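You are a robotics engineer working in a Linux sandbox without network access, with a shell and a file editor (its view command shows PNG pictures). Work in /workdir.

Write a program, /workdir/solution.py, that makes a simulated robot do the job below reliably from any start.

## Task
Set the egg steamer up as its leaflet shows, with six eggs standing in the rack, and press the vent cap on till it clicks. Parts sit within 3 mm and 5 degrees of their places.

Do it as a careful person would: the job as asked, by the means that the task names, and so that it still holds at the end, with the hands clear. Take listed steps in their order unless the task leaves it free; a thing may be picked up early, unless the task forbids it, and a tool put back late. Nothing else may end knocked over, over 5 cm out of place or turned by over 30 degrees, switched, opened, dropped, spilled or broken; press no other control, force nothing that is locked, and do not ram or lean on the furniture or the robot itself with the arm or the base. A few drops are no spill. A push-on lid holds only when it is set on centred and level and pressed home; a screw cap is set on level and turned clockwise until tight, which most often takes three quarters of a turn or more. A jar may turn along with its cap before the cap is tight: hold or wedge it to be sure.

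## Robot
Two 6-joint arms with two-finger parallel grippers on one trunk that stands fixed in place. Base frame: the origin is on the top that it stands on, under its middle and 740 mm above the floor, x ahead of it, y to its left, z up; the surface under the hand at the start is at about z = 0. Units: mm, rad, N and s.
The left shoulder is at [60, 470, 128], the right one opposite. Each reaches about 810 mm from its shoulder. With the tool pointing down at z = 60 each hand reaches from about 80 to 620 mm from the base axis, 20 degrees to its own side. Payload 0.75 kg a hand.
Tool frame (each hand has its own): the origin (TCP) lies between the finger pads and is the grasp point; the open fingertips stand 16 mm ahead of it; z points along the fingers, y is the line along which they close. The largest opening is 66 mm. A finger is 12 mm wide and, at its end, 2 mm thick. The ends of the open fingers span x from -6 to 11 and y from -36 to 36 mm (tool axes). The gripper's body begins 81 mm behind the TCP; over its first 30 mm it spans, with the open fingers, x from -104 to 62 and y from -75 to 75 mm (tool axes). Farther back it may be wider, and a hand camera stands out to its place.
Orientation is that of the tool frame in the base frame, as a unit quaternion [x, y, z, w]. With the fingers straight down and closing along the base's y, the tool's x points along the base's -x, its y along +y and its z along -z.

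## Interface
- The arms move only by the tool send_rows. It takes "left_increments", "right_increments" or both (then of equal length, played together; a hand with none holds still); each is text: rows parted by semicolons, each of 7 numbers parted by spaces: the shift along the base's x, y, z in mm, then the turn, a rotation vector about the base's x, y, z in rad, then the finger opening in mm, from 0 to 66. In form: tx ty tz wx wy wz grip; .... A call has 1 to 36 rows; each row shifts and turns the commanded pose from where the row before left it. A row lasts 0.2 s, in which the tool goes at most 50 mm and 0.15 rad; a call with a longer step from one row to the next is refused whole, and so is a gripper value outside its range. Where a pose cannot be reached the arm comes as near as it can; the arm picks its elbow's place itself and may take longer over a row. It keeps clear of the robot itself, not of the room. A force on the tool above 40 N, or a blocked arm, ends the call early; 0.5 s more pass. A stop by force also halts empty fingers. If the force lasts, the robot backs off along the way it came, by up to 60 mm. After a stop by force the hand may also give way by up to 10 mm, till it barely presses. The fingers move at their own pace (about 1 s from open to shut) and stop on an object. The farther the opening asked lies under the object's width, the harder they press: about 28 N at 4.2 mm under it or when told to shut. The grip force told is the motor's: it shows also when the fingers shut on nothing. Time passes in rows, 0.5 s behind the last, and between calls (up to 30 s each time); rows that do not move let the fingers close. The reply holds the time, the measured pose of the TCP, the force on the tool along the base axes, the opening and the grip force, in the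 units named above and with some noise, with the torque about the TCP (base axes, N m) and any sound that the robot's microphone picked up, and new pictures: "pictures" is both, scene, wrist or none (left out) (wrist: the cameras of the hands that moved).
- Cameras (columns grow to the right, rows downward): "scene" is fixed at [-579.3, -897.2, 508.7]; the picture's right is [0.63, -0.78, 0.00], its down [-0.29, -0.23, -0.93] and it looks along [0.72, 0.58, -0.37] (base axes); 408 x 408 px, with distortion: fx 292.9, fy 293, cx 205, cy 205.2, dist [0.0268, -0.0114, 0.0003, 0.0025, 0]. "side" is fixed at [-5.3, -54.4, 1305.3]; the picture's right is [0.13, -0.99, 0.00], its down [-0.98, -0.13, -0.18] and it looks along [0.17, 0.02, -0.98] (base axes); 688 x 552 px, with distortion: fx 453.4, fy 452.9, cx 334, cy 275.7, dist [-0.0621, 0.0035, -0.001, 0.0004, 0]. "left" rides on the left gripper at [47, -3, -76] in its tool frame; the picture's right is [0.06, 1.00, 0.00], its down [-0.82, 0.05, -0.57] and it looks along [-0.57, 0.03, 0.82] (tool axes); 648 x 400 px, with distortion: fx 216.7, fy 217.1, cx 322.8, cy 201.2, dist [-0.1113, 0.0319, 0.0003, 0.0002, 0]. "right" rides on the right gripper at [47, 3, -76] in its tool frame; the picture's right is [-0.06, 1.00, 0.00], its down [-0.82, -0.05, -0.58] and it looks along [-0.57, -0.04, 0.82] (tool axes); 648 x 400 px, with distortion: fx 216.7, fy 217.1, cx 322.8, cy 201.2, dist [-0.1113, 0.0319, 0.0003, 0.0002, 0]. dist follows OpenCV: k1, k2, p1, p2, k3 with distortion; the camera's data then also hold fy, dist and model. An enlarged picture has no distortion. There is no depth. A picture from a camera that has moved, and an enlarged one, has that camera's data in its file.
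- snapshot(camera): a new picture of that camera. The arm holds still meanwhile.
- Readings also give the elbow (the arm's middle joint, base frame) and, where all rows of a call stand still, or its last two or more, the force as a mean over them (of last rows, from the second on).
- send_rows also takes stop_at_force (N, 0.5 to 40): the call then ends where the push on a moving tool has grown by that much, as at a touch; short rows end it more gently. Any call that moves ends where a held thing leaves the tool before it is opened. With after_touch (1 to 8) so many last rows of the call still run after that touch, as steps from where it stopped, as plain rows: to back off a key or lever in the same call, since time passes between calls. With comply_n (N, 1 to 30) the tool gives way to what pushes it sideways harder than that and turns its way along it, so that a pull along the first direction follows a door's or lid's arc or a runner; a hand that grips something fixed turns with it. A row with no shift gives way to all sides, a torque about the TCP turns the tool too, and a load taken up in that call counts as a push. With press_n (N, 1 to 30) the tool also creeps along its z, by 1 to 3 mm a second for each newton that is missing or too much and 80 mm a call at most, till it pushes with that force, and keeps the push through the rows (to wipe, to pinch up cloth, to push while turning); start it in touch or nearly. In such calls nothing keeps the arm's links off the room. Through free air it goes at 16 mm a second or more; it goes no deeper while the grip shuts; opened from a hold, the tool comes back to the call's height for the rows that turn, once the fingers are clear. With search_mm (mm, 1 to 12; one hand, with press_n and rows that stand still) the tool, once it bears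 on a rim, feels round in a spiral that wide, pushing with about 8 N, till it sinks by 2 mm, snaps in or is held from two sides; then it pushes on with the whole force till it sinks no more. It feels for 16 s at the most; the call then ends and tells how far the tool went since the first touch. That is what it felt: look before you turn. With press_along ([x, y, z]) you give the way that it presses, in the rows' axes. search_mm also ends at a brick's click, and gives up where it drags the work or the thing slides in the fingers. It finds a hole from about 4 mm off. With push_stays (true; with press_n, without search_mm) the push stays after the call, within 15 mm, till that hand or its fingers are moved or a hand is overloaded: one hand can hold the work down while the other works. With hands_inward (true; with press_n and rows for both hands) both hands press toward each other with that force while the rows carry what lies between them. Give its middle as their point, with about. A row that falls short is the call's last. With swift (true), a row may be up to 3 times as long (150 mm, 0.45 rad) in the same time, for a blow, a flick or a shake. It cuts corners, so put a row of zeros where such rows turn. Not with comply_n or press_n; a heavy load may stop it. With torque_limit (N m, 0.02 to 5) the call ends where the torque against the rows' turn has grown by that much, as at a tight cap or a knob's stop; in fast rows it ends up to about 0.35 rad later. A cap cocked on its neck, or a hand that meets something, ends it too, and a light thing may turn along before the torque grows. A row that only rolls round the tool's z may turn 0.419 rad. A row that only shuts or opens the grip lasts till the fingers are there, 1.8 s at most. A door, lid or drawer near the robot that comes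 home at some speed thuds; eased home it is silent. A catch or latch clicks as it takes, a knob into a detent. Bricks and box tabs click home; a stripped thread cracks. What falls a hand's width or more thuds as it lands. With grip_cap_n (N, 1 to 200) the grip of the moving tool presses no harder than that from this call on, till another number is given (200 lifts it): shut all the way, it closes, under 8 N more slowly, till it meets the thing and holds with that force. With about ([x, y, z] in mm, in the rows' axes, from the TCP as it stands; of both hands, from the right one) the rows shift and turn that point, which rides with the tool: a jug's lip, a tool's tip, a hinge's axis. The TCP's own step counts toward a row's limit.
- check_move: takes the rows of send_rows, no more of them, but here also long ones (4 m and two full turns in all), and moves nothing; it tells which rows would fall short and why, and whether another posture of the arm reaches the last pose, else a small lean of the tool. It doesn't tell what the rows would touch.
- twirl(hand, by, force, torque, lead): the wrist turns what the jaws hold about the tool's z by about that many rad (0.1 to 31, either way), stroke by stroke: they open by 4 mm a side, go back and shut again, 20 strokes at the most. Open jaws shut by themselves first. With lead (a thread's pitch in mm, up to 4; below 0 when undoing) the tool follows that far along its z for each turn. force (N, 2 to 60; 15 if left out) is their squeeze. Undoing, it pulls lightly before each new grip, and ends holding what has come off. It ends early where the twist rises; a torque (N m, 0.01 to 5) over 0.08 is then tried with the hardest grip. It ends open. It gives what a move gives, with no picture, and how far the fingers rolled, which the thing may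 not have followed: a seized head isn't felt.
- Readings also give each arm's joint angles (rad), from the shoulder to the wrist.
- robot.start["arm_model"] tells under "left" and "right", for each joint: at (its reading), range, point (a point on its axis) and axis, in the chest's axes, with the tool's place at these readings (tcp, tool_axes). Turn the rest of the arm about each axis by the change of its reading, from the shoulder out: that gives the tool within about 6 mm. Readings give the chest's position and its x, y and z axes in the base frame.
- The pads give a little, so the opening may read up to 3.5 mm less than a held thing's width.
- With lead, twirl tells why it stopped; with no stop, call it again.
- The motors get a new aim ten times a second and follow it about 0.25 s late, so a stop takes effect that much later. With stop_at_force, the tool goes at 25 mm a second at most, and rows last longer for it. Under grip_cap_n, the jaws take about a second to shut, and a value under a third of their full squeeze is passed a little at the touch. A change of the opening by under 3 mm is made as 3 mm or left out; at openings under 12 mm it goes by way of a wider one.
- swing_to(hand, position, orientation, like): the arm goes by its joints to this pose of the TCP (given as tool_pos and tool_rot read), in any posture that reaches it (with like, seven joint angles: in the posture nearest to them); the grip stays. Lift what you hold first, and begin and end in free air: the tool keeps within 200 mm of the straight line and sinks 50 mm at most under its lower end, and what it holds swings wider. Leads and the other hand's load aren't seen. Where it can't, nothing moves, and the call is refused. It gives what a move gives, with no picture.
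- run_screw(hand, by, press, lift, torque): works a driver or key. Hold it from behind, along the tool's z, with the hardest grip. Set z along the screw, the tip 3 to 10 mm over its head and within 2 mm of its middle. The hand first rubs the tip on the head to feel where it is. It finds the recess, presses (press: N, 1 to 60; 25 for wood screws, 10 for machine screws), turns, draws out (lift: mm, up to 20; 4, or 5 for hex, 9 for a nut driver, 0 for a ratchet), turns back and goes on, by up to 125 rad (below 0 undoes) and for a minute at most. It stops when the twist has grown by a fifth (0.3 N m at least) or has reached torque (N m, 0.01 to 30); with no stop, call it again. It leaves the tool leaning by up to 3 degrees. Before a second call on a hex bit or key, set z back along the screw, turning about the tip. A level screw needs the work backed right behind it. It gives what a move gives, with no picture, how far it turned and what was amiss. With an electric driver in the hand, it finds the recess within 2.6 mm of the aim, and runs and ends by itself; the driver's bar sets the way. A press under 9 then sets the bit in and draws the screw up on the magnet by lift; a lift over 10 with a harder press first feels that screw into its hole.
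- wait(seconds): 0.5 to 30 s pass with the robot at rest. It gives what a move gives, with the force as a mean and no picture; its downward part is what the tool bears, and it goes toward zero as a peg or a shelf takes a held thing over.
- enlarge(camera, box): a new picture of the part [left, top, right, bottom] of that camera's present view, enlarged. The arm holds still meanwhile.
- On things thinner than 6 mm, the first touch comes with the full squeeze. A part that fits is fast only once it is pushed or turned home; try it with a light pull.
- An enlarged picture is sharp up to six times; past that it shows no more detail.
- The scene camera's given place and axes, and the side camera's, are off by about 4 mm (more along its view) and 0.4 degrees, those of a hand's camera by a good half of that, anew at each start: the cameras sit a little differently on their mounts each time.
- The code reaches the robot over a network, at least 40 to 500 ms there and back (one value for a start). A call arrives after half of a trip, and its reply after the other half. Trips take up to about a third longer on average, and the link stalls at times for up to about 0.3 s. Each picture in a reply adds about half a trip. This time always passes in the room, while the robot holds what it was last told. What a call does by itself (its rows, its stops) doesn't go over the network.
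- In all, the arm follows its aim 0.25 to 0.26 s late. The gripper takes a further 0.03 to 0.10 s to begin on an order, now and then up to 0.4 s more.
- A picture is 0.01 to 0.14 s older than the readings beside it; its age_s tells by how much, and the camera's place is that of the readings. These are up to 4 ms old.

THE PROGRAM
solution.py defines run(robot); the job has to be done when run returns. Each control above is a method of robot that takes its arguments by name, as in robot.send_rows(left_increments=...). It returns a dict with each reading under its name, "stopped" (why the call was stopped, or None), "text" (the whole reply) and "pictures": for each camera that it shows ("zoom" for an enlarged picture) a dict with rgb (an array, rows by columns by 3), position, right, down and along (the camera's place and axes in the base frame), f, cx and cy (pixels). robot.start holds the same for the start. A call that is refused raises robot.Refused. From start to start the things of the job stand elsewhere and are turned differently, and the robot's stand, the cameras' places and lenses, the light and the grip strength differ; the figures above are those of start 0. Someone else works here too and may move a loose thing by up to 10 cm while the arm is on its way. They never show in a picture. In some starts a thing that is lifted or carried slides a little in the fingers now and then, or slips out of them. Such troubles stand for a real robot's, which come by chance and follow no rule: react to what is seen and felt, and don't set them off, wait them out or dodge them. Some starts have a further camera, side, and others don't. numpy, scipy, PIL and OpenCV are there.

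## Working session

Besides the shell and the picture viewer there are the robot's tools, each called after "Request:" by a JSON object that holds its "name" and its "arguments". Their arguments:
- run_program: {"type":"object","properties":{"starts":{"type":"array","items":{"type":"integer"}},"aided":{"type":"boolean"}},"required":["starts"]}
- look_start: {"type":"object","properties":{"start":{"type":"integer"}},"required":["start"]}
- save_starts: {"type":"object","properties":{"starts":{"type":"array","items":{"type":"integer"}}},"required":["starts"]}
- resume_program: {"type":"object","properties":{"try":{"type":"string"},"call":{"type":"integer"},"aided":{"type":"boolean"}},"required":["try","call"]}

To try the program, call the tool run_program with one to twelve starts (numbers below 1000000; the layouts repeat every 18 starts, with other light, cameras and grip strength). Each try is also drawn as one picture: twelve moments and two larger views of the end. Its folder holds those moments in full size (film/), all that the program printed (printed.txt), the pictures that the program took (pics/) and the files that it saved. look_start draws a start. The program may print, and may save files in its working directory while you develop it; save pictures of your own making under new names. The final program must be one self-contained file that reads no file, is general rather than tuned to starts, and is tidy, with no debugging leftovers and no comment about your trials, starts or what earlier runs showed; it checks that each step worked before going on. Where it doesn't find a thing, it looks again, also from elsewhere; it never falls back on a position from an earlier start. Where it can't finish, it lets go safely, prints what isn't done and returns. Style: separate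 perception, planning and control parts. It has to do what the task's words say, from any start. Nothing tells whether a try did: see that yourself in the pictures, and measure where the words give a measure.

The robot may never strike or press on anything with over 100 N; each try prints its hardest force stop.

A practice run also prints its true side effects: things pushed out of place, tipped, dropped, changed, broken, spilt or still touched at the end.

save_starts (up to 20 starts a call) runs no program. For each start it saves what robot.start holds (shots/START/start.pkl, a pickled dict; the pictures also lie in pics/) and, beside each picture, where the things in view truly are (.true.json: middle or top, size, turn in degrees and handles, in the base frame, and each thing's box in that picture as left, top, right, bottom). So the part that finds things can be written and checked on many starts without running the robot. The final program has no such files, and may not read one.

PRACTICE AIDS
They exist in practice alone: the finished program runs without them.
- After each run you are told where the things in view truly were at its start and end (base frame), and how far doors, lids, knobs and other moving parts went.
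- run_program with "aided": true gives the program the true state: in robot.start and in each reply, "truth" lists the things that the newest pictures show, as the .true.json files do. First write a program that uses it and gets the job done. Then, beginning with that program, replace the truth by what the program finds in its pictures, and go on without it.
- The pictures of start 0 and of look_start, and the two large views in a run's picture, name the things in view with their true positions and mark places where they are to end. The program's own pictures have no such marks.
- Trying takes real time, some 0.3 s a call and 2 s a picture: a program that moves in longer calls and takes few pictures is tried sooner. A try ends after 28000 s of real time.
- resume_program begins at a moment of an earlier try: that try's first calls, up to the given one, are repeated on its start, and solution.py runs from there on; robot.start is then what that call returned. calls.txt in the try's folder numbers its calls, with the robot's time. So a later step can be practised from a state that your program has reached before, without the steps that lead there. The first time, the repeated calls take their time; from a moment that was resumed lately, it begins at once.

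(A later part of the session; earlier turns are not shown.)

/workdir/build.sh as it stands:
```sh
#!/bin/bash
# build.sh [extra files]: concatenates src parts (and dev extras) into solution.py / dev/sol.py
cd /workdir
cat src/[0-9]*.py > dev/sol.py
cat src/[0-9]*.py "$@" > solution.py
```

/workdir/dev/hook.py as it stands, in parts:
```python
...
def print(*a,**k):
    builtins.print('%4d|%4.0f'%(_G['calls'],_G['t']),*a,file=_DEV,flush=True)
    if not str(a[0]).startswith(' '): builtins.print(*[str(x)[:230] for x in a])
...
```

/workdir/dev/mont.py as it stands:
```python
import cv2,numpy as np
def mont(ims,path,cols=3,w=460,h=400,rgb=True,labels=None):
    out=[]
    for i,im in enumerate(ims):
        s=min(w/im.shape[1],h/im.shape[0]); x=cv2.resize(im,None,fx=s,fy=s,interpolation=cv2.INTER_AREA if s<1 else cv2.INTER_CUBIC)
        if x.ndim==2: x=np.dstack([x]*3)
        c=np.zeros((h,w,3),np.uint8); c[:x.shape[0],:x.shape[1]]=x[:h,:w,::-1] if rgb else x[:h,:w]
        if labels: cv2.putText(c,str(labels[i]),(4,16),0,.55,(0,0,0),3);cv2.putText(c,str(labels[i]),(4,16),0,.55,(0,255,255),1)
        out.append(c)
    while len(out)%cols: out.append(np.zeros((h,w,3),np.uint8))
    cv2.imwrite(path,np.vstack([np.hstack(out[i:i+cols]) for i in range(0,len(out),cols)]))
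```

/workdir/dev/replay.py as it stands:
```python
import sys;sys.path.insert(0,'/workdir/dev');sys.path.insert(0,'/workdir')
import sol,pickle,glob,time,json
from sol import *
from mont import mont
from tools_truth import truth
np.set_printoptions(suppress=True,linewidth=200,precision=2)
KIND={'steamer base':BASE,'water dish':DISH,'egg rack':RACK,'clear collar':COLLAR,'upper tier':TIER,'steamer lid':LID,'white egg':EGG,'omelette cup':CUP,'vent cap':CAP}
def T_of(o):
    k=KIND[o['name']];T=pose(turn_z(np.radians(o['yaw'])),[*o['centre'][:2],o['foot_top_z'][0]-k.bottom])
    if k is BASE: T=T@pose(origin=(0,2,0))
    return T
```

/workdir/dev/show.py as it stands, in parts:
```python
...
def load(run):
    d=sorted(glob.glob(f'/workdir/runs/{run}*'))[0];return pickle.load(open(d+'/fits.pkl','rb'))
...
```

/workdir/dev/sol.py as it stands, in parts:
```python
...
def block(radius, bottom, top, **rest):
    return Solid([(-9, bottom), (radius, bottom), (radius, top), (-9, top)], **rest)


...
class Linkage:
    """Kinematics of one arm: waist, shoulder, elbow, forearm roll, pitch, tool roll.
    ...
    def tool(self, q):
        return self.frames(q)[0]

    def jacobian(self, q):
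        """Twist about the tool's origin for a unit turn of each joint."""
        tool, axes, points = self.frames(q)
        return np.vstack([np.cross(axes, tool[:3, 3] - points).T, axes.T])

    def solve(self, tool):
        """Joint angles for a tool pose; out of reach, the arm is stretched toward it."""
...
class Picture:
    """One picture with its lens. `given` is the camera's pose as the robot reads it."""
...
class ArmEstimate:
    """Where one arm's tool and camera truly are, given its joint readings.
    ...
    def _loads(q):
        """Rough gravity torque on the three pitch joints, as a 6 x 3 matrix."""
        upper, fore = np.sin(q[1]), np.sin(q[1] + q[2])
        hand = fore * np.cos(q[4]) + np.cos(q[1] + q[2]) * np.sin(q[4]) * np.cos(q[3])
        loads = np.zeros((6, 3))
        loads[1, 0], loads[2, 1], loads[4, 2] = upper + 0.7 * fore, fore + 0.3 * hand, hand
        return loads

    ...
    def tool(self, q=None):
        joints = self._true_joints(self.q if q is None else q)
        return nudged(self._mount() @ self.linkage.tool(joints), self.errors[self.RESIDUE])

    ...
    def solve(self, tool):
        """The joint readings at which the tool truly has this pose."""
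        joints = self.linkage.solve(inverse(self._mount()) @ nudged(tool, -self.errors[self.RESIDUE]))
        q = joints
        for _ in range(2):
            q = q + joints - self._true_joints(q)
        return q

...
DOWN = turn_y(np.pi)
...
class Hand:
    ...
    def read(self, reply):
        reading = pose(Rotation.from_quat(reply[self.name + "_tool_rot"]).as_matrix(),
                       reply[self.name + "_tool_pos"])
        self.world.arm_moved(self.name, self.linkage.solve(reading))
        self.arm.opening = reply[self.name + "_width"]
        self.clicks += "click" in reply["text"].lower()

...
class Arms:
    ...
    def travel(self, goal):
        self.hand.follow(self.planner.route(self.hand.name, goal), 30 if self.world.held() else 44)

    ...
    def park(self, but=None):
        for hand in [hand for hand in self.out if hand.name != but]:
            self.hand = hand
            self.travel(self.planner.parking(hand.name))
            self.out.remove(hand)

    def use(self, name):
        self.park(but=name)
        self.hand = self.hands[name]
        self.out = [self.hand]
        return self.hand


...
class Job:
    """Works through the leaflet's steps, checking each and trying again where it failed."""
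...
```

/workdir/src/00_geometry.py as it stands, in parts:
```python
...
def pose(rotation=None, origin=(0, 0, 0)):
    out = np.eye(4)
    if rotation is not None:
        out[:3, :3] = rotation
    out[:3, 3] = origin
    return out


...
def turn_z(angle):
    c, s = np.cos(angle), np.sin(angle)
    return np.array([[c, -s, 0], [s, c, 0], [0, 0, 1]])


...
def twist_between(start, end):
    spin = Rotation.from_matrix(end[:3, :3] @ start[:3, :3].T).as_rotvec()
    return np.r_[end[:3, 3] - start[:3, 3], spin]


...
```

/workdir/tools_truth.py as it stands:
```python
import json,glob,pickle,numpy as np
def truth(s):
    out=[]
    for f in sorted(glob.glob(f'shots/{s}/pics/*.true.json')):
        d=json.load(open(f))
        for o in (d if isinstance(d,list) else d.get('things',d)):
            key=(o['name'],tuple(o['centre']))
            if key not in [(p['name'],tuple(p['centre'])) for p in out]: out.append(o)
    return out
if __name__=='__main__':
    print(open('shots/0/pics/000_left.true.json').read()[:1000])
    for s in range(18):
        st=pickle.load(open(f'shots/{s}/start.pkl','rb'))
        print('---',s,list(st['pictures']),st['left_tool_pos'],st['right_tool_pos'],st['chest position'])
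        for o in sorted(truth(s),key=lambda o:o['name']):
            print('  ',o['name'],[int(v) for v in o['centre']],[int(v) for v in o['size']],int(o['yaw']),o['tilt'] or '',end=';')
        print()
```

View /workdir/tmp/m0.png

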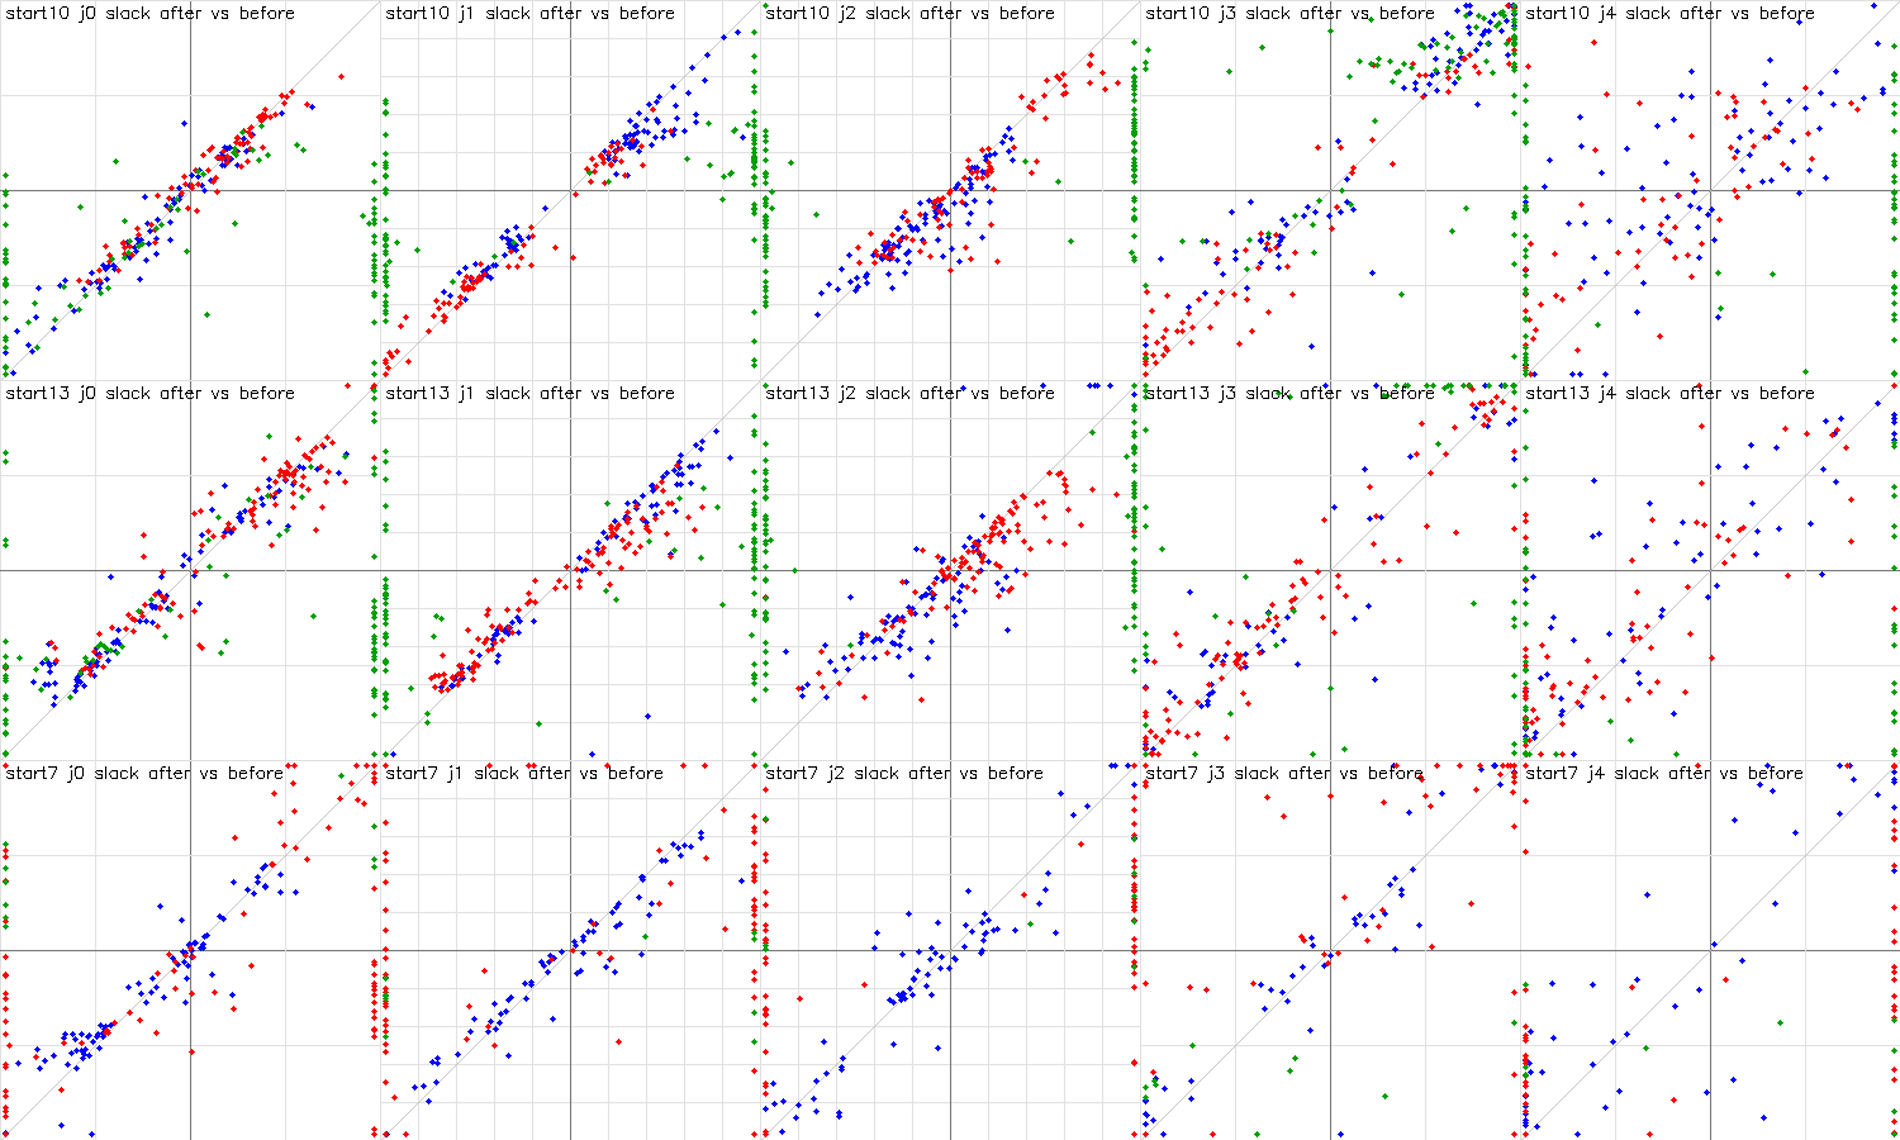

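```bash
cd /workdir && cat > tmp/m3.py <<'EOF'
import sys;sys.path.insert(0,'/workdir/dev')
from replay import *
np.set_printoptions(precision=1)
st=pickle.load(open('shots/0/start.pkl','rb'))
r=sys.argv[1];M=pickle.load(open(glob.glob(f'runs/{r}/moves.pkl')[0],'rb'));L={h:Linkage(st,h) for h in('left','right')}
for m in M:
    if np.linalg.norm(m['way'][:3])>100 and m['h']==sys.argv[2]:
        l=L[m['h']];a,b=l.tool(m['q']),l.tool(m['c']);t=twist_between(a,b)
        print(m['call'],a[:3,3].round(),'q5 %.1f'%m['q'][5],'slack',((m['c']-m['q'])*1e3).round(),'dp',t[:3],'dr',(t[3:]*1e3).round(),(a[:3,:3].T@t[3:]*1e3).round())
EOF
python3 tmp/m3.py 016_start10 left | head -40 | sed -E 's/ +/ /g'; cat runs/016_start10/calls.txt | head -5 | cut -c1-300
```

```text
1 [ 50. 790. 232.] q5 0.0 slack [-11. -13. 15. 17. -14. -14.] dp [ 0.3 -1.5 -0.4] dr [11. 17. 3.] [-17. -11. -3.]
19 [240. 221. 287.] q5 0.0 slack [-14. -8. 15. 18. -18. -15.] dp [-0.5 -0.3 -2. ] dr [ -0. -17. 3.] [-13. -10. 2.]
21 [286. 99. 222.] q5 -1.3 slack [-0. 9. -8. -5. -0. -1.] dp [ 0.3 -2.6 -1.4] dr [-2. 4. 1.] [ 1. 5. -1.]
25 [250. 209. 115.] q5 0.8 slack [ -7. 7. 15. 13. -31. -8.] dp [ 1. -0.4 -7.2] dr [ 4. -17. -0.] [-17. 4. -2.]
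35 [250. 62. 114.] q5 -1.0 slack [-2. 14. -4. -8. -2. 8.] dp [-1.2 -2.1 -4.7] dr [ 4. 8. -6.] [-4. 9. 4.]
54 [379. 224. 118.] q5 1.1 slack [ -9. -13. 20. 18. -35. -7.] dp [ 1. -1.1 -0.4] dr [ -4. -33. -7.] [-33. 2. 7.]
65 [247. 7. 138.] q5 -1.2 slack [ -1. 11. -21. -2. 6. 2.] dp [ 0.7 -3.6 1. ] dr [-5. 0. -2.] [5. 0. 2.]
113 [294. 385. 137.] q5 0.6 slack [-14. 4. 21. 20. -33. -17.] dp [ 0.4 0.3 -6.9] dr [ 15. -14. -4.] [-20. 5. 4.]
126 [244. 32. 123.] q5 0.1 slack [-10. 8. -7. 18. -9. -9.] dp [ 0.3 -3.6 -2.1] dr [ 0. -20. -4.] [-19. -5. 4.]
140 [182. 396. 133.] q5 -0.1 slack [-22. 20. 17. 14. -27. -23.] dp [ 0.5 -0.9 -8. ] dr [17. 1. -3.] [-15. 8. 3.]
153 [235. -29. 110.] q5 0.1 slack [ -7. 2. 4. 13. -12. 2.] dp [-0.4 -1.7 -2. ] dr [ -2. -15. -9.] [-14. -5. 9.]
173 [295. 447. 136.] q5 -0.2 slack [ -8. 15. 16. 13. -24. -15.] dp [ 0.3 0.5 -7.8] dr [13. 5. 2.] [-13. 4. -2.]
185 [305. 29. 121.] q5 -0.3 slack [-7. 6. -4. 12. -2. -7.] dp [-0.6 -1.7 -1.8] dr [ 6. -11. -2.] [-12. -4. 2.]
196 [352. 448. 134.] q5 -1.2 slack [ 3. 20. 2. -3. -6. 2.] dp [ 0.7 0.2 -6.5] dr [-1. 16. 2.] [-14. 8. -1.]
207 [300. -28. 127.] q5 -0.3 slack [ -4. -13. -8. 15. 1. 1.] dp [ 1.3 -0.6 9.8] dr [-12. -22. -2.] [ -7. -24. 2.]
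223 [418. 523. 137.] q5 0.9 slack [-11. 0. 23. 18. -36. -13.] dp [ 0.6 -0.5 -6.7] dr [ 19. -10. -4.] [-21. 5. 4.]
236 [192. 44. 128.] q5 -0.3 slack [-6. 11. -3. 14. -2. -1.] dp [ 0.2 -1.2 -3.9] dr [ 9. -11. -8.] [-14. 2. 8.]
253 [251. 0. 176.] q5 -0.1 slack [ -7. 3. -10. 21. -2. 5.] dp [ 1.4 -1.8 1.3] dr [ 0. -22. -10.] [-20. -10. 10.]
255 [101. 260. 101.] q5 -0.0 slack [-10. 23. 6. 8. -19. -4.] dp [-0.4 -0.6 -8. ] dr [ 10. -7. -13.] [-15. 8. 6.]
267 [175. -21. 120.] q5 -2.1 slack [ 2. 8. -13. -18. 3. -1.] dp [-1.9 -1.1 -2.8] dr [-3. 17. 6.] [-10. 16. -1.]
278 [252. -1. 181.] q5 -0.1 slack [ -5. -28. 8. 13. -7. 12.] dp [-0.5 1.4 11.9] dr [-20. -22. -16.] [-10. -28. 16.]
280 [ 50. 790. 239.] q5 -0.1 slack [ -2. -15. 13. 13. -9. 3.] dp [-1.9 -2.3 0.9] dr [11. 13. -5.] [-12. -12. 5.]
535 [223. 119. 297.] q5 -0.1 slack [-16. -5. 8. 19. -9. 2.] dp [-2.2 -1. -0.3] dr [ 2. -19. -12.] [-18. -7. 12.]
539 [410. 146. 296.] q5 -0.1 slack [ -7. -32. 63. 18. -34. 6.] dp [-1.2 0.5 -0.7] dr [ 9. -13. -5.] [-15. -5. 5.]
541 [135. 296. 303.] q5 -0.1 slack [-22. -12. 27. 14. -18. -9.] dp [-1.8 1. -5.3] dr [ 1. -14. -9.] [-13. -5. 9.]
544 [409. 304. 295.] q5 -0.1 slack [ -9. -6. 13. 16. -15. -2.] dp [ 0.3 -0.6 -1.1] dr [ 10. -15. -3.] [-15. -11. 3.]
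546 [246. 476. 300.] q5 -0.1 slack [-18. -14. 30. 13. -12. -6.] dp [-3.4 -0.7 -5.9] dr [13. 3. -9.] [-13. 2. 9.]
548 [537. 491. 291.] q5 -0.1 slack [ -4. -45. 88. 15. -46. 6.] dp [-2.4 1. -1.2] dr [14. -3. -3.] [-14. -5. 3.]
550 [427. 585. 294.] q5 -0.1 slack [ -3. -32. 32. 12. -17. 1.] dp [-6. -0.7 3. ] dr [ 16. -12. -2.] [-11. -18. 2.]
552 [122. 643. 296.] q5 -0.1 slack [ -2. -13. 25. 15. -9. 9.] dp [-3.5 -2.3 -4.9] dr [ 1. 15. -8.] [-15. 3. 8.]
554 [ 48. 782. 229.] q5 -0.1 slack [ -3. 6. 2. 16. -17. -0.] dp [-2.3 3.7 -2.4] dr [ 9. 16. -4.] [-15. -11. 3.]
616 [223. 120. 291.] q5 -0.1 slack [-12. -4. 11. 15. -10. 4.] dp [-1.4 -0.8 -1.6] dr [ 3. -15. -12.] [-15. -5. 12.]
620 [412. 146. 292.] q5 -0.1 slack [-10. -46. 90. 17. -47. 6.] dp [-2.7 0.4 -0.8] dr [ 9. -13. -8.] [-15. -5. 8.]
623 [136. 299. 298.] q5 -0.1 slack [-28. -12. 27. 12. -19. -9.] dp [-3.1 0.1 -5.7] dr [ 1. -13. -16.] [-12. -5. 16.]
625 [407. 303. 293.] q5 -0.1 slack [ -8. -5. 14. 13. -13. -2.] dp [-0.1 -0.6 -2.1] dr [ 10. -10. -4.] [-13. -6. 4.]
627 [245. 476. 298.] q5 -0.1 slack [-20. -13. 27. 15. -9. -9.] dp [-3.6 -0.8 -5.3] dr [15. 5. -8.] [-15. 3. 8.]
629 [536. 490. 290.] q5 -0.1 slack [ -3. -40. 74. 16. -38. 2.] dp [-2.7 1.6 -0.3] dr [15. -3. 3.] [-14. -5. -3.]
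631 [427. 584. 295.] q5 -0.1 slack [ -1. -34. 39. 11. -23. 4.] dp [-6.2 0.1 1.9] dr [ 16. -15. -3.] [ -9. -20. 3.]
633 [121. 642. 296.] q5 -0.1 slack [ 1. -13. 28. 13. -14. 14.] dp [-3.5 -1.6 -5.8] dr [ 3. 12. -10.] [-12. 0. 10.]
635 [ 48. 782. 228.] q5 -0.1 slack [ -2. 3. 5. 16. -18. 2.] dp [-2.7 3. -2.3] dr [10. 16. -5.] [-15. -12. 4.]
1 5.7 s send_rows
2 9.3 s send_rows
3 9.3 s enlarge
4 9.5 s enlarge
5 9.6 s enlarge
```

```bash
cd /workdir && cat > tmp/m4.py <<'EOF'
import sys;sys.path.insert(0,'/workdir/dev')
from replay import *
np.set_printoptions(precision=1)
for s in (0,1,3,7,10,13,5,8):
    st=pickle.load(open(f'shots/{s}/start.pkl','rb'))
    print(s,[(st[h+'_tool_pos'],(Rotation.from_quat(st[h+'_tool_rot']).as_matrix()[2]*1e3).round().tolist()) for h in('left','right')])
L={h:Linkage(st,h) for h in('left','right')}
for r in sorted(glob.glob('runs/016*/moves.pkl')):
  M=pickle.load(open(r,'rb'))
  for h,l in L.items():
    A=[];b=[];J=[];sh=[]
    ms=[m for m in M if m['h']==h]
    if 'start0' in r or 'start3' in r or 'start7' in r: ms=ms[:40]
    if len(ms)<25: continue
    for m in ms:
        q=m['q'];T=l.tool(q);Ji=np.linalg.inv(l.jacobian(q));d=m['q']-m['q0'];long=np.linalg.norm(m['way'][:3])>40
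        if long or q[2]<.5: continue
        G=Ji@np.block([[np.eye(3)*1e-3,np.zeros((3,3))],[np.zeros((3,3)),T[:3,:3]*1e-3]])*1e3*np.r_[[1e3]*3,[1]*3]
        ld=ArmEstimate._loads(q)
        for j in range(6):
            if abs(d[j])>.004:
                A.append(np.r_[G[j],np.eye(6)[j]*np.sign(d[j]),ld[j],(j==1)*np.sign(d[j])*abs(ld[1,0])]);b.append((m['c']-q)[j]*1e3);J.append(j)
    A,b,J=map(np.array,(A,b,J));w=np.ones(len(b))
    for it in range(5):
        x=np.linalg.solve((A.T*w)@A+np.eye(16)*.02,(A.T*w)@b);e=b-A@x;w=1/(1+(e/3)**2)
    print(r[9:16],h,'dp',x[:3],'dr',x[3:6],'band',x[6:12],'sag',x[12:15],'load',x[15:],'mad',np.array([1.5*np.median(abs(e[J==j])) if (J==j).any() else 0 for j in range(6)]))
EOF
python3 tmp/m4.py | sed -E 's/ +/ /g'
```

```text
0 [([395.6, 470.6, 203.4], [14.0, 2.0, -1000.0]), ([395.2, -470.4, 203.2], [16.0, -2.0, -1000.0])]
1 [([335.1, 108.7, 223.4], [10.0, 14.0, -1000.0]), ([319.5, -149.8, 247.9], [8.0, -10.0, -1000.0])]
3 [([319.0, 151.5, 251.1], [10.0, 12.0, -1000.0]), ([340.3, -94.9, 223.1], [8.0, -12.0, -1000.0])]
7 [([344.4, 75.8, 224.2], [10.0, 12.0, -1000.0]), ([299.6, -185.9, 265.3], [8.0, -8.0, -1000.0])]
10 [([323.0, 143.6, 253.9], [8.0, 10.0, -1000.0]), ([396.1, -469.8, 248.6], [14.0, -2.0, -1000.0])]
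13 [([351.3, 32.2, 224.8], [8.0, 10.0, -1000.0]), ([395.4, -469.4, 221.7], [16.0, -2.0, -1000.0])]
5 [([332.4, 115.1, 223.7], [10.0, 12.0, -1000.0]), ([365.5, -200.9, 224.9], [10.0, -8.0, -1000.0])]
8 [([317.5, 154.6, 264.3], [10.0, 10.0, -1000.0]), ([314.0, -160.8, 225.3], [10.0, -10.0, -1000.0])]
start0/ left dp [-2. -0.2 -4.5] dr [-4. 17.5 3.3] band [ 0. 4.1 2.8 2.7 -1.3 1.2] sag [-11.5 -14.6 -0.1] load [8.] mad [0. 1.9 3. 0.1 1.4 0.7]
start0/ right dp [-0.2 0.4 -2.5] dr [ 4.3 5.1 -4.5] band [ 0.3 4.6 -2.4 -2. -0.6 0.6] sag [ 1.8 -1. 1.5] load [1.8] mad [0.1 1.5 0.5 2.4 1.7 3.5]
start1/ left dp [ 1. 2.2 -9.1] dr [-20.2 16.5 0. ] band [ 0. 16.3 2.3 -6. -0.9 -0.3] sag [-16.2 -10.1 -0.4] load [-0.9] mad [0. 0.5 4.2 1.4 4.3 2.4]
start10 left dp [-0.3 -0.4 -7.1] dr [-16. 9.6 3.6] band [2.1 4. 6. 0.9 1.3 0.1] sag [-14.7 -10. -2.7] load [8.1] mad [3.5 2.6 4.3 2.9 3.6 3.8]
start10 right dp [-0.4 0.7 -4.7] dr [ 3.8 15.4 -0.4] band [ 0.5 1. 4.5 1.5 0.9 -0.2] sag [-17.1 -8. 14.3] load [9.6] mad [3.2 3.2 6. 2.8 4.3 3.7]
start13 left dp [ 0.3 -0.5 -8.8] dr [-20.2 11.2 1.6] band [ 2.2 4.5 3.2 0.3 0.3 -0.2] sag [-15.7 -7.2 -3.1] load [8.6] mad [2.3 3.4 5.7 2.8 4.2 3.8]
start13 right dp [-0.9 0.3 -4.5] dr [-0.3 16.7 -0.1] band [ 1.1 0.9 6. 0.8 2.8 -1.2] sag [-14.8 -8. 3.4] load [11.6] mad [3. 3.1 4.9 2.9 4.6 4.4]
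start3/ left dp [ 0.6 -0.5 -7.3] dr [-17.3 12.4 -1.5] band [ 3.3 3.7 6.8 -1.2 3.4 -1.6] sag [-18. -6.5 -1.9] load [7.3] mad [0.8 1.3 3. 4.3 3.8 2.8]
start7/ left dp [ 1.3 -2.3 -9. ] dr [-20. 13.3 -1.4] band [2.5 4.6 7.2 3.9 6.9 1. ] sag [-21. -1.4 2.7] load [9.3] mad [2.2 1. 0.8 1.7 1.9 3. ]
```

```bash
cd /workdir && cat > tmp/m5.py <<'EOF'
import sys;sys.path.insert(0,'/workdir/dev')
from replay import *
from scipy.optimize import minimize
np.set_printoptions(precision=2)
st=pickle.load(open('shots/0/start.pkl','rb'));L={h:Linkage(st,h) for h in('left','right')}
R=[]
for r in sorted(glob.glob('runs/%s*/moves.pkl'%sys.argv[1])):
  M=pickle.load(open(r,'rb'))
  for h,l in L.items():
    ms=[m for m in M if m['h']==h];prev=None;seq=[]
    for m in ms:
        m['reset']=prev is None or np.abs(prev['c']-m['c0']).max()>1e-9
        m['tw']=twist_between(l.tool(m['c0']),l.tool(m['c']));m['ld']=ArmEstimate._loads(m['q']);m['size']=np.linalg.norm(m['way'][:3])
        # transport of a joint offset from c0 to c
        T0,T1=l.tool(m['c0']),l.tool(m['c']);K=np.eye(6);K[3:,3:]=T1[:3,:3]@T0[:3,:3].T
        m['A']=np.linalg.solve(l.jacobian(m['c']),K@l.jacobian(m['c0']));m['first']=prev is None;prev=m
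    R.append(ms)
def sim(p,report=False):
    sag,b0,bl,qc,qd,qb,r,pb=p[:3],p[3:9],p[9:11],p[11],p[12],p[13],p[14],p[15];E=[];EL=[]
    for ms in R:
        for m in ms:
            if m['first']: ex=np.zeros(6);Pbb=(pb*np.array([.3,1,.5,.3,.3,.3]))**2;off=-ArmEstimate._loads(m['q0'])@sag;Pcc=np.full(6,9.);Pcb=np.zeros(6)
            elif m['reset']: off=np.zeros(6);Pcc=np.full(6,1.);Pcb=np.zeros(6)
            off=m['A']@off;q=m['q'];dq=(q-m['q0'])*1e3;s=np.sign(dq)*(abs(dq)>2.2)
            band=b0+np.r_[0,bl[0]*abs(m['ld'][1,0]),bl[1]*abs(m['ld'][2,1]),0,0,0]+ex
            slack=(m['c']-q)*1e3+off+m['ld']@sag;inn=s*band-slack
            Pcc=Pcc+qc**2+(qd*min(m['size'],300)/100)**2;Pbb=Pbb+(qb*min(m['size'],300)/100)**2
            if m['size']>40: s=np.zeros(6) if m['size']>1e9 else s;rr=r*3
            else: rr=r
            S=Pcc-2*s*Pcb+Pbb+rr**2;kc=(Pcc-s*Pcb)/S*(s!=0);kb=(Pcb-s*Pbb)/S*(s!=0)
            (E if m['size']<14 else EL).append(np.where(s!=0,inn,np.nan))
            off=off+kc*inn;ex=ex+kb*inn;Pcc,Pcb,Pbb=Pcc-kc*kc*S,Pcb-kc*kb*S,Pbb-kb*kb*S
            slack=(m['c']-q)*1e3+off+m['ld']@sag;off=off+np.where(s==0,np.clip(slack,-band-1,band+1)-slack,0)*.7
    E,EL=np.array(E),np.array(EL)
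    if report: print('short',np.nanmedian(abs(E),0)*1.5,'p90',np.nanpercentile(abs(E),90,0),'long',np.nanmedian(abs(EL),0)*1.5)
    return np.nansum(np.log1p((E/2)**2))+.3*np.nansum(np.log1p((EL/4)**2))
p=np.array([15,8,2, 1.8,4,5.3,2,2,1.5, 8,0, .5,2,.3,1.,2.]);sim(p,True)
best=sim(p);step=np.array([3,3,2, .5,2,1,.5,.5,.5, 2,1, .3,1,.2,.3,1.])
for it in range(7):
    for i in range(len(p)):
        for sg in(1,-1):
            t=p.copy();t[i]+=sg*step[i];v=sim(t)
            if v<best: best,p=v,t;break
    if it%2: step*=.6
print(p,best);sim(p,True)
EOF
OMP_NUM_THREADS=1 python3 tmp/m5.py 016
```

```text
short [2.29 4.43 5.49 3.36 5.83 4.05] p90 [ 4.12 12.1  13.    5.06  9.51  6.76] long [3.99 8.82 9.25 4.06 7.37 6.22]
[15.72  8.   -0.13  1.53  0.    7.48  1.07  0.34 -0.46 10.   -3.56  0.82  3.06 -0.02  1.94  0.  ] 4325.35707292573
short [2.09 4.05 5.02 3.31 5.29 3.72] p90 [ 3.93  9.93 11.99  4.72  9.16  5.98] long [3.57 7.05 8.73 3.68 7.1  6.15]
```

```bash
cd /workdir && cat > tmp/m6.py <<'EOF'
import sys;sys.path.insert(0,'/workdir/dev')
from replay import *
st=pickle.load(open('shots/0/start.pkl','rb'));L={h:Linkage(st,h) for h in('left','right')}
M=pickle.load(open(glob.glob(f'runs/{sys.argv[1]}/moves.pkl')[0],'rb'))
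f=lambda v:' '.join('%5.0f'%x for x in v);g=lambda v:' '.join('%5.1f'%x for x in v)
for m in M:
    if int(sys.argv[2])<=m['call']<=int(sys.argv[3]):
        l=L[m['h']];a=twist_between(l.tool(m['c0']),l.tool(m['c']));b=twist_between(l.tool(m['q0']),l.tool(m['q']))
        print(m['call'],'%.1f'%m['t'],'want',f((m['goal']-m['q0'])*1e3),'| dc',f((m['c']-m['c0'])*1e3),'| dq',f((m['q']-m['q0'])*1e3),'| c',g(a[:3]),'q',g(b[:3]))
EOF
python3 tmp/m6.py 016_start1 83 94;python3 tmp/m6.py 016_start10 66 80; sed -n 84,94p runs/016_start1/calls.txt
```

```text
83 190.7 want     1     8   116    -1   -95    39 | dc     0    36   115    -7  -102    29 | dq    -1    23   120     1  -104    32 | c  -4.1   4.3 -52.5 q  -3.5   4.7 -47.3
84 192.3 want     0   -15    -3     0     7     4 | dc     0   -35   -12     0    10     2 | dq     1    -6     2    -3     1     0 | c   1.3  -2.2  21.8 q  -0.4   0.1   2.7
86 194.9 want     0     3     2     5    -5     7 | dc     0    36    14     8   -13     6 | dq     0     1     6    -0   -10     9 | c   0.1   3.0 -23.3 q   0.4  -0.5  -2.4
87 195.9 want     1     0     2     1     0     2 | dc     3     0     3    -0     0     3 | dq     1    -0     8     2    -5     5 | c   1.0   1.3  -0.8 q   0.4   1.3  -2.3
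88 197.5 want     0    -4     0     0     0    -3 | dc     0   -35     0     0     0    -7 | dq     2    -2    -3     3     9    -9 | c   0.9  -1.5  18.1 q   0.6   1.5   2.0
89 198.4 want    -3     0    -1     0    -6     4 | dc    -5     0   -13     0    -3     7 | dq    -2     1   -15     1     2     4 | c  -0.4  -4.3   3.6 q   1.0  -2.9   3.6
91 201.3 want     0     5     5    -5    -4     0 | dc     0    36     7    -7    -1     0 | dq    -0     3    10    -2   -13     4 | c  -2.7   2.0 -20.6 q  -0.5  -0.4  -4.5
92 202.7 want     0    -3     2    -2     2    -2 | dc     0   -33     4    -1     4    -4 | dq    -0     1    -1    -2    10    -1 | c  -0.2  -0.0  16.2 q  -1.4   1.2   0.3
93 203.7 want     0     0    -2     0    -4     0 | dc     0     0   -14     0    -7     0 | dq    -1     1   -12    -2     2    -5 | c   2.3  -3.9   3.7 q   0.3  -2.6   2.9
94 205.8 want     0     8    16     6   -16     5 | dc     0    40    23     9   -15     5 | dq     0    10    16     5   -19    10 | c  -0.7   4.8 -27.7 q   0.8   1.0 -10.2
67 141.0 want    10    38    97   -16  -115    16 | dc     9    36   123    -5  -145    11 | dq     5    30   119    -2  -150     4 | c   2.5   2.7 -54.6 q   1.7   0.4 -50.1
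68 142.3 want     0    -4     0    -2    11     2 | dc     0   -35     0     6   -13    -5 | dq     0    -0     0     3    -4    -1 | c   2.5  -3.1  17.5 q   0.9  -0.3   0.0
70 145.2 want     0    11     4    -6     5     2 | dc     0    40    20    -4    -4     1 | dq    -0     5    21     3   -15    -2 | c  -3.1   5.6 -26.3 q  -0.8   3.0  -8.8
71 145.9 want     0     0    -7    -8     8     3 | dc     0     0    -6    -5    -6     2 | dq     0     3     2    -8    -2     4 | c   0.2  -3.0   1.7 q  -1.4  -0.2  -1.9
72 147.3 want     2    -3    -8    -5     9     3 | dc     0   -30    -5    -5     5     3 | dq     1    -1    -7    -8     4     3 | c  -0.1  -1.8  16.6 q  -0.6  -1.4   2.3
73 148.1 want     2     0    -5     0     9     2 | dc     2     0    -5     0     7     2 | dq     1     2    -4    -0     7     1 | c   0.9   0.6   1.3 q   0.2   0.5   0.3
75 150.7 want    -5    -2     0    -4     9    -6 | dc    -9     0     0    -5     9   -11 | dq    -4    -2    -2    -0     8    -4 | c  -5.6  -0.4  -0.2 q  -2.3   0.2   1.4
76 151.5 want    -1     0     0    -2     3    -3 | dc    -1     0     0    -1     3    -3 | dq    -1    -1     1    -2     1    -8 | c  -0.9   0.3  -0.0 q  -0.8   0.2   0.3
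77 153.3 want     0    13     4     0    -9     4 | dc     0    40    15     0   -15     8 | dq    -1    12     6    -0   -13     7 | c  -1.0   2.5 -24.2 q  -0.5  -0.7  -7.5
78 154.1 want     0     0     0     2     3    -3 | dc     0     0     0     7     7    -7 | dq    -1    -2     6     5    -3    -1 | c   0.8   1.9   0.1 q  -0.1   0.9  -0.5
80 157.2 want    -0   -35   -94    -0   129     0 | dc     0   -63  -100     0   137     0 | dq    -0   -29  -103     2   144     0 | c  -0.0   0.3  61.0 q  -0.0   1.0  44.8
84 192.3 s send_rows
85 192.6 s enlarge
86 194.9 s send_rows
87 195.9 s send_rows
88 197.5 s send_rows
89 198.4 s send_rows
90 198.7 s enlarge
91 201.3 s send_rows
92 202.7 s send_rows
93 203.7 s send_rows
94 205.8 s send_rows
```

```bash
cd /workdir && cat > tmp/m7.py <<'EOF'
import sys;sys.path.insert(0,'/workdir/dev')
from replay import *
np.set_printoptions(precision=1)
D=[]
for s in list(range(20))+[28,37,46,101,202]:
    st=pickle.load(open(f'shots/{s}/start.pkl','rb'))
    for h in('left','right'):
        l=Linkage(st,h);T=pose(Rotation.from_quat(st[h+'_tool_rot']).as_matrix(),st[h+'_tool_pos']);ja=np.array(st[h+'_joint angles'])[[0,1,3,4,5,6]];at=np.array(st['arm_model'][h]['at'])[[0,1,3,4,5,6]]
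        q=l.solve(T);q2=l.solve(l.start_tool);P=Picture(h,st['pictures'][h]).given
        D.append(np.r_[q-ja,q2-ja,at-ja,twist_between(T,l.start_tool)[:3]*1e-3,twist_between(T,l.start_tool)[3:]]*1e3)
D=np.array(D);print(D.mean(0).reshape(-1,6),'\n',D.std(0).reshape(-1,6));print({k:v for k,v in st['pictures']['left'].items() if k!='rgb'});print(st['arm_model']['left']);print([k for k in st])
print(D[:8,:6]-D[:,:6].mean(0))
EOF
python3 tmp/m7.py; cat runs/016_start1/pics/$(ls runs/016_start1/pics | grep json | tail -1)
```

```text
[[-742.   195.7 -195.8   -0.3   -0.9 -737.8]
 [-742.1  195.6 -195.4   -0.3   -0.8 -737.6]
 [   0.2   -0.     0.1   -0.2   -0.     0. ]
 [  -0.    -0.     0.     0.     0.3   -0.2]] 
 [[881.5   2.4   4.3   1.9   2.5 877.1]
 [881.4   0.8   1.7   1.7   0.9 877.5]
 [  0.6   0.5   0.6   0.6   0.6   0.6]
 [  0.1   0.1   0.1   0.7   0.7   0.9]]
{'position': array([275. , 141.3, 301.1]), 'right': array([-0.1,  1. ,  0. ]), 'down': array([0.8, 0. , 0.6]), 'along': array([ 0.6,  0. , -0.8]), 'f': 216.7, 'cx': 322.8, 'cy': 201.2, 'fy': 217.1, 'dist': array([-0.1,  0. ,  0. ,  0. ,  0. ]), 'model': 'radial', 'age_s': 0.052}
{'at': [0.89256, 0.21084, 0.0, 1.30603, 0.0007, 1.63869, 0.88715], 'range': [[-3.05433, 3.05433], [-1.81514, 1.22173], [0.0, 0.0], [0.03491, 3.10669], [-3.05433, 3.05433], [-1.8326, 2.19911], [-3.05433, 3.05433]], 'point': [[60.0, 470.0, -48.0], [60.0, 470.0, 0.0], [60.0, 470.0, 0.0], [135.9, 375.8, 280.9], [261.2, 220.3, 291.7], [323.9, 142.5, 297.1], [322.9, 143.6, 192.4]], 'axis': [[0.0, 0.0, -1.0], [0.7786, 0.6275, 0.0], [0.0, 0.0, 0.0], [0.7786, 0.6275, 0.0], [-0.6266, 0.7775, -0.0539], [0.7787, 0.6274, -0.0006], [0.0093, -0.0105, 0.9999]], 'slides': [False, False, False, False, False, False, False], 'tcp': [322.1, 144.6, 97.4], 'tool_axes':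 [[-1.0, 0.0046, 0.0085], [0.0047, 0.9999, 0.0105], [-0.0085, 0.0105, -0.9999]]}
['stopped', 'text', 't', 'left_tool_pos', 'left_tool_rot', 'left_contact_force', 'left_torque', 'left_width', 'left_grasp_force', 'left_joint angles', 'left_elbow', 'right_tool_pos', 'right_tool_rot', 'right_contact_force', 'right_torque', 'right_width', 'right_grasp_force', 'right_joint angles', 'right_elbow', 'chest position', 'chest axes', 'pictures', 'arm_model']
[[  742.6     0.4    -0.5     4.3    -0.4   743.2]
 [  742.      0.4    -0.2     0.3     1.3   737.9]
 [-1098.2    -0.      0.8     0.9    -0.  -1091.5]
 [  743.8     0.1    -0.      0.2    -1.7   738.5]
 [  746.7    -1.9     2.1    -3.7    -1.6   743.6]
 [  742.6     1.2    -1.1    -1.7    -1.1   737.7]
 [-1034.     -0.8    -0.1     0.1     0.1 -1029.3]
 [  741.4     1.     -0.1    -0.5    -0.9   738. ]]
{"position": [208.1, 78.5, 323.0], "right": [0.8993, 0.4369, 0.0172], "down": [0.3439, -0.7308, 0.5896], "along": [0.2702, -0.5243, -0.8075], "f": 401.7, "cx": 325.7, "cy": 386.8, "age_s": 0.038}
```

```bash
cd /workdir && cat > dev/exp_ik.py <<'EOF'


def run(robot):
    np.set_printoptions(suppress=True,precision=1,linewidth=200)
    J=Job(robot);J.arms.park();h=J.arms.use('right');l=h.linkage;out=open('dev.txt','w')
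    f=lambda v:' '.join('%5.0f'%x for x in v)
    for P in((400,-100,200),):
        J.arms.travel(pose(turn_z(.8)@DOWN,P))
        last=[None]
        def go(dc,rows,tail):
            c0=h.command.copy();c1=c0+np.array(dc)*1e-3;cs=list(np.linspace(c0,c1,rows+1)[1:])+[c1]*tail
            ps=[l.tool(q) for q in [c0]+cs];txt=';'.join(' '.join('%.5f'%v for v in(*twist_between(a,b),66)) for a,b in zip(ps,ps[1:]))
            r=robot.send_rows(right_increments=txt);h.command=c1;ja=np.array(r['right_joint angles'])[[0,1,3,4,5,6]];q0=h.arm.q.copy();h.read(r)
            if last[0] is not None: print('rows %d+%d dc'%(rows,tail),f(dc),'| dja',f((ja-last[0])*1e3),'| dq',f((h.arm.q-q0)*1e3),'|',r['text'][:0],file=out)
            last[0]=ja
        Z=[0]*6;go(Z,1,0)
        for rows,tail in((1,0),(3,0),(1,4),(8,0)):
            for dc in([0,35,0,0,0,0],Z,[0,-35,0,0,0,0],Z): go(dc,rows,tail)
        for j in(4,2,0,3):
            for a in(4,4,4,4,4,-4,-4,-4,-4,-4): go(np.eye(6)[j]*a,1,0)
    print(robot.send_rows(right_increments='0 0 0 0 0 0 66')['text'],file=out)
EOF
./build.sh dev/exp_ik.py
```

```text
(no output)
```

Request:
{"name": "run_program", "arguments": {"starts": [1], "aided": true}}

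```text
start 1: the program ran to its end; ended at 83 s after 61 calls; force stops 0; side effects: none; picture: runs/017_start1/film.png
truly, at the start (base frame, mm): steamer base middle [237.0, 14.0, 26.0], turned -92.0 degrees; water dish middle [286.0, 246.0, 10.0], turned -92.0 degrees; egg rack middle [425.0, 235.0, 17.0], turned -92.0 degrees; clear collar middle [223.0, -231.0, 30.0], turned -88.0 degrees; upper tier middle [406.0, -229.0, 18.0], turned -78.0 degrees; omelette cup middle [181.0, -395.0, 13.0], turned -82.0 degrees; omelette cup middle [466.0, -451.0, 13.0], turned 142.0 degrees; steamer lid middle [438.0, 12.0, 32.0], turned -78.0 degrees; white egg middle [284.0, 448.0, 36.0], turned 4.0 degrees; white egg middle [38.0, 164.0, 28.0], turned 124.0 degrees; white egg middle [553.0, 410.0, 28.0], turned 1.0 degrees; white egg middle [116.0, 298.0, 28.0], turned -125.0 degrees; white egg middle [348.0, 394.0, 36.0], turned 4.0 degrees; white egg middle [407.0, 399.0, 36.0], turned 4.0 degrees; vent cap middle [360.0, -440.0, 8.0], turned -170.0 degrees; steamer leaflet middle [637.0, 4.0, 133.0], turned -90.0 degrees
truly, at the end (base frame, mm): steamer base middle [237.0, 14.0, 26.0], turned -92.0 degrees; water dish middle [286.0, 246.0, 10.0], turned -92.0 degrees; egg rack middle [425.0, 235.0, 17.0], turned -92.0 degrees; clear collar middle [223.0, -231.0, 30.0], turned -88.0 degrees; upper tier middle [406.0, -229.0, 18.0], turned -78.0 degrees; omelette cup middle [181.0, -395.0, 13.0], turned -82.0 degrees; omelette cup middle [466.0, -451.0, 13.0], turned 142.0 degrees; steamer lid middle [438.0, 12.0, 32.0], turned -78.0 degrees; white egg middle [284.0, 448.0, 36.0], turned 4.0 degrees; white egg middle [38.0, 164.0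, 28.0], turned 124.0 degrees; white egg middle [553.0, 410.0, 28.0], turned 1.0 degrees; white egg middle [116.0, 298.0, 28.0], turned -125.0 degrees; white egg middle [348.0, 394.0, 36.0], turned 4.0 degrees; white egg middle [407.0, 399.0, 36.0], turned 4.0 degrees; vent cap middle [360.0, -440.0, 8.0], turned -170.0 degrees; steamer leaflet middle [637.0, 4.0, 133.0], turned -90.0 degrees
```

```bash
cd /workdir && cat runs/017*/dev.txt | cut -c1-88
```

```text
rows 1+0 dc     0    35     0     0     0     0 | dja     0    10     9     2    -9     
rows 1+0 dc     0     0     0     0     0     0 | dja     0     0     5     0    -3     
rows 1+0 dc     0   -35     0     0     0     0 | dja     0    -2    -4     0     7     
rows 1+0 dc     0     0     0     0     0     0 | dja     0    -1     0     0    -4     
rows 3+0 dc     0    35     0     0     0     0 | dja     0     3    11    -2    -7     
rows 3+0 dc     0     0     0     0     0     0 | dja     0     4    -2     2     2     
rows 3+0 dc     0   -35     0     0     0     0 | dja     0    -4    -9    -4     9     
rows 3+0 dc     0     0     0     0     0     0 | dja     0    -2    -1     0     0     
rows 1+4 dc     0    35     0     0     0     0 | dja     0     6     0     2     0     
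rows 1+4 dc     0     0     0     0     0     0 | dja     0     1     0     0     0     
rows 1+4 dc     0   -35     0     0     0     0 | dja     0    -7     0     0    -2     
rows 1+4 dc     0     0     0     0     0     0 | dja     0    -1     0     0     0     
rows 8+0 dc     0    35     0     0     0     0 | dja    -2     1     1     0    -3     
rows 8+0 dc     0     0     0     0     0     0 | dja     0     2     2     0     0     
rows 8+0 dc     0   -35     0     0     0     0 | dja     0    -2    -2     0     5     
rows 8+0 dc     0     0     0     0     0     0 | dja     0     0     0     0     0     
rows 1+0 dc     0     0     0     0     4     0 | dja     0    -1     0     0     0     
rows 1+0 dc     0     0     0     0     4     0 | dja     0    -2    -1     0     2     
rows 1+0 dc     0     0     0     0     4     0 | dja     0     0     0    -2     8     
rows 1+0 dc     0     0     0     0     4     0 | dja     0     0     0     0     0     
rows 1+0 dc     0     0     0     0     4     0 | dja     0    -4     7     0    -1     
rows 1+0 dc    -0    -0    -0    -0    -4    -0 | dja     0    -1     1     0     0     
rows 1+0 dc    -0    -0    -0    -0    -4    -0 | dja     0     0    -7     0     1     
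rows 1+0 dc    -0    -0    -0    -0    -4    -0 | dja     0     0    -3     0    -1     
rows 1+0 dc    -0    -0    -0    -0    -4    -0 | dja     0     0     0     0    -4     
rows 1+0 dc    -0    -0    -0    -0    -4    -0 | dja     0    -2     0     0    -3     
rows 1+0 dc     0     0     4     0     0     0 | dja     0     0     0     0    -4     
rows 1+0 dc     0     0     4     0     0     0 | dja     0     0    10     2    -2     
rows 1+0 dc     0     0     4     0     0     0 | dja     0     0     2    -2     0     
rows 1+0 dc     0     0     4     0     0     0 | dja     0     0     2     2    -1     
rows 1+0 dc     0     0     4     0     0     0 | dja     0     0     2     2     7     
rows 1+0 dc    -0    -0    -4    -0    -0    -0 | dja     0    -2     0    -4     0     
rows 1+0 dc    -0    -0    -4    -0    -0    -0 | dja     0     0     0     0    -2     
rows 1+0 dc    -0    -0    -4    -0    -0    -0 | dja     0     0    -6     0     0     
rows 1+0 dc    -0    -0    -4    -0    -0    -0 | dja     0     0    -1     0    -2     
rows 1+0 dc    -0    -0    -4    -0    -0    -0 | dja     0     0    -4     0     0     
rows 1+0 dc     4     0     0     0     0     0 | dja     0     0    -3     0     2     
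rows 1+0 dc     4     0     0     0     0     0 | dja     9     0    -2    -1     0     
rows 1+0 dc     4     0     0     0     0     0 | dja     2     0    -9     1     7    -
rows 1+0 dc     4     0     0     0     0     0 | dja     1     0     0     2     0     
rows 1+0 dc     4     0     0     0     0     0 | dja     5     0     0     0     0     
rows 1+0 dc    -4    -0    -0    -0    -0    -0 | dja     0     0     0     0    -2     
rows 1+0 dc    -4    -0    -0    -0    -0    -0 | dja    -3     0     0     0     0    -
rows 1+0 dc    -4    -0    -0    -0    -0    -0 | dja    -5    -2     0     2    -2     
rows 1+0 dc    -4    -0    -0    -0    -0    -0 | dja    -2     0     2     0     0     
rows 1+0 dc    -4    -0    -0    -0    -0    -0 | dja    -7     0     0     0     0    -
rows 1+0 dc     0     0     0     4     0     0 | dja     0     0     0     0     0     
rows 1+0 dc     0     0     0     4     0     0 | dja     0     0     0     0     0     
rows 1+0 dc     0     0     0     4     0     0 | dja     0     0     0    10    -1     
rows 1+0 dc     0     0     0     4     0     0 | dja     0     0     0     0     1     
rows 1+0 dc     0     0     0     4     0     0 | dja     0     0     0     0     0     
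rows 1+0 dc    -0    -0    -0    -4    -0    -0 | dja     0     0     2     0     0     
rows 1+0 dc    -0    -0    -0    -4    -0    -0 | dja     0     0     0     0     0     
rows 1+0 dc    -0    -0    -0    -4    -0    -0 | dja     0     0    -2    -5     0     
rows 1+0 dc    -0    -0    -0    -4    -0    -0 | dja     0     0     2    -2     0     
rows 1+0 dc    -0    -0    -0    -4    -0    -0 | dja     0     0     0     0     0     
t: 83.1
left_tool_pos: [50.6, 787.8, 235.5]
left_tool_rot: [0.716, -0.698, 0.002, -0.008]
left_contact_force: [-0.3, 0.4, 0.3]
left_mean force: [0.0, 0.21, 0.22]
left_torque: [-0.04, 0.01, 0.01]
left_width: 65.9
left_grasp_force: 0.0
left_joint angles: [-1.609, -0.141, 0.0, 1.705, 0.014, 1.571, -0.012]
left_elbow: [59.0, 487.2, 433.1]
right_tool_pos: [396.0, -97.6, 201.0]
right_tool_rot: [-0.391, 0.92, 0.008, -0.003]
right_contact_force: [3.1, 3.5, 1.1]
right_mean force: [2.33, 2.72, 0.95]
right_torque: [0.07, 0.0, 0.01]
right_width: 65.9
right_grasp_force: 0.1
right_joint angles: [0.829, 0.539, 0.0, 0.88, 0.017, 1.724, 0.028]
right_elbow: [198.0, -319.2, 354.9]
right joints allow a turn about the tool's z of: [2.967, -2.967]
chest position: [0.0, 0.1, 128.0]
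chest axes: [[1.0, 0.0, 0.0], [0.0, 1.0, 0.0], [0.0, 0.0, 1.0]]
```

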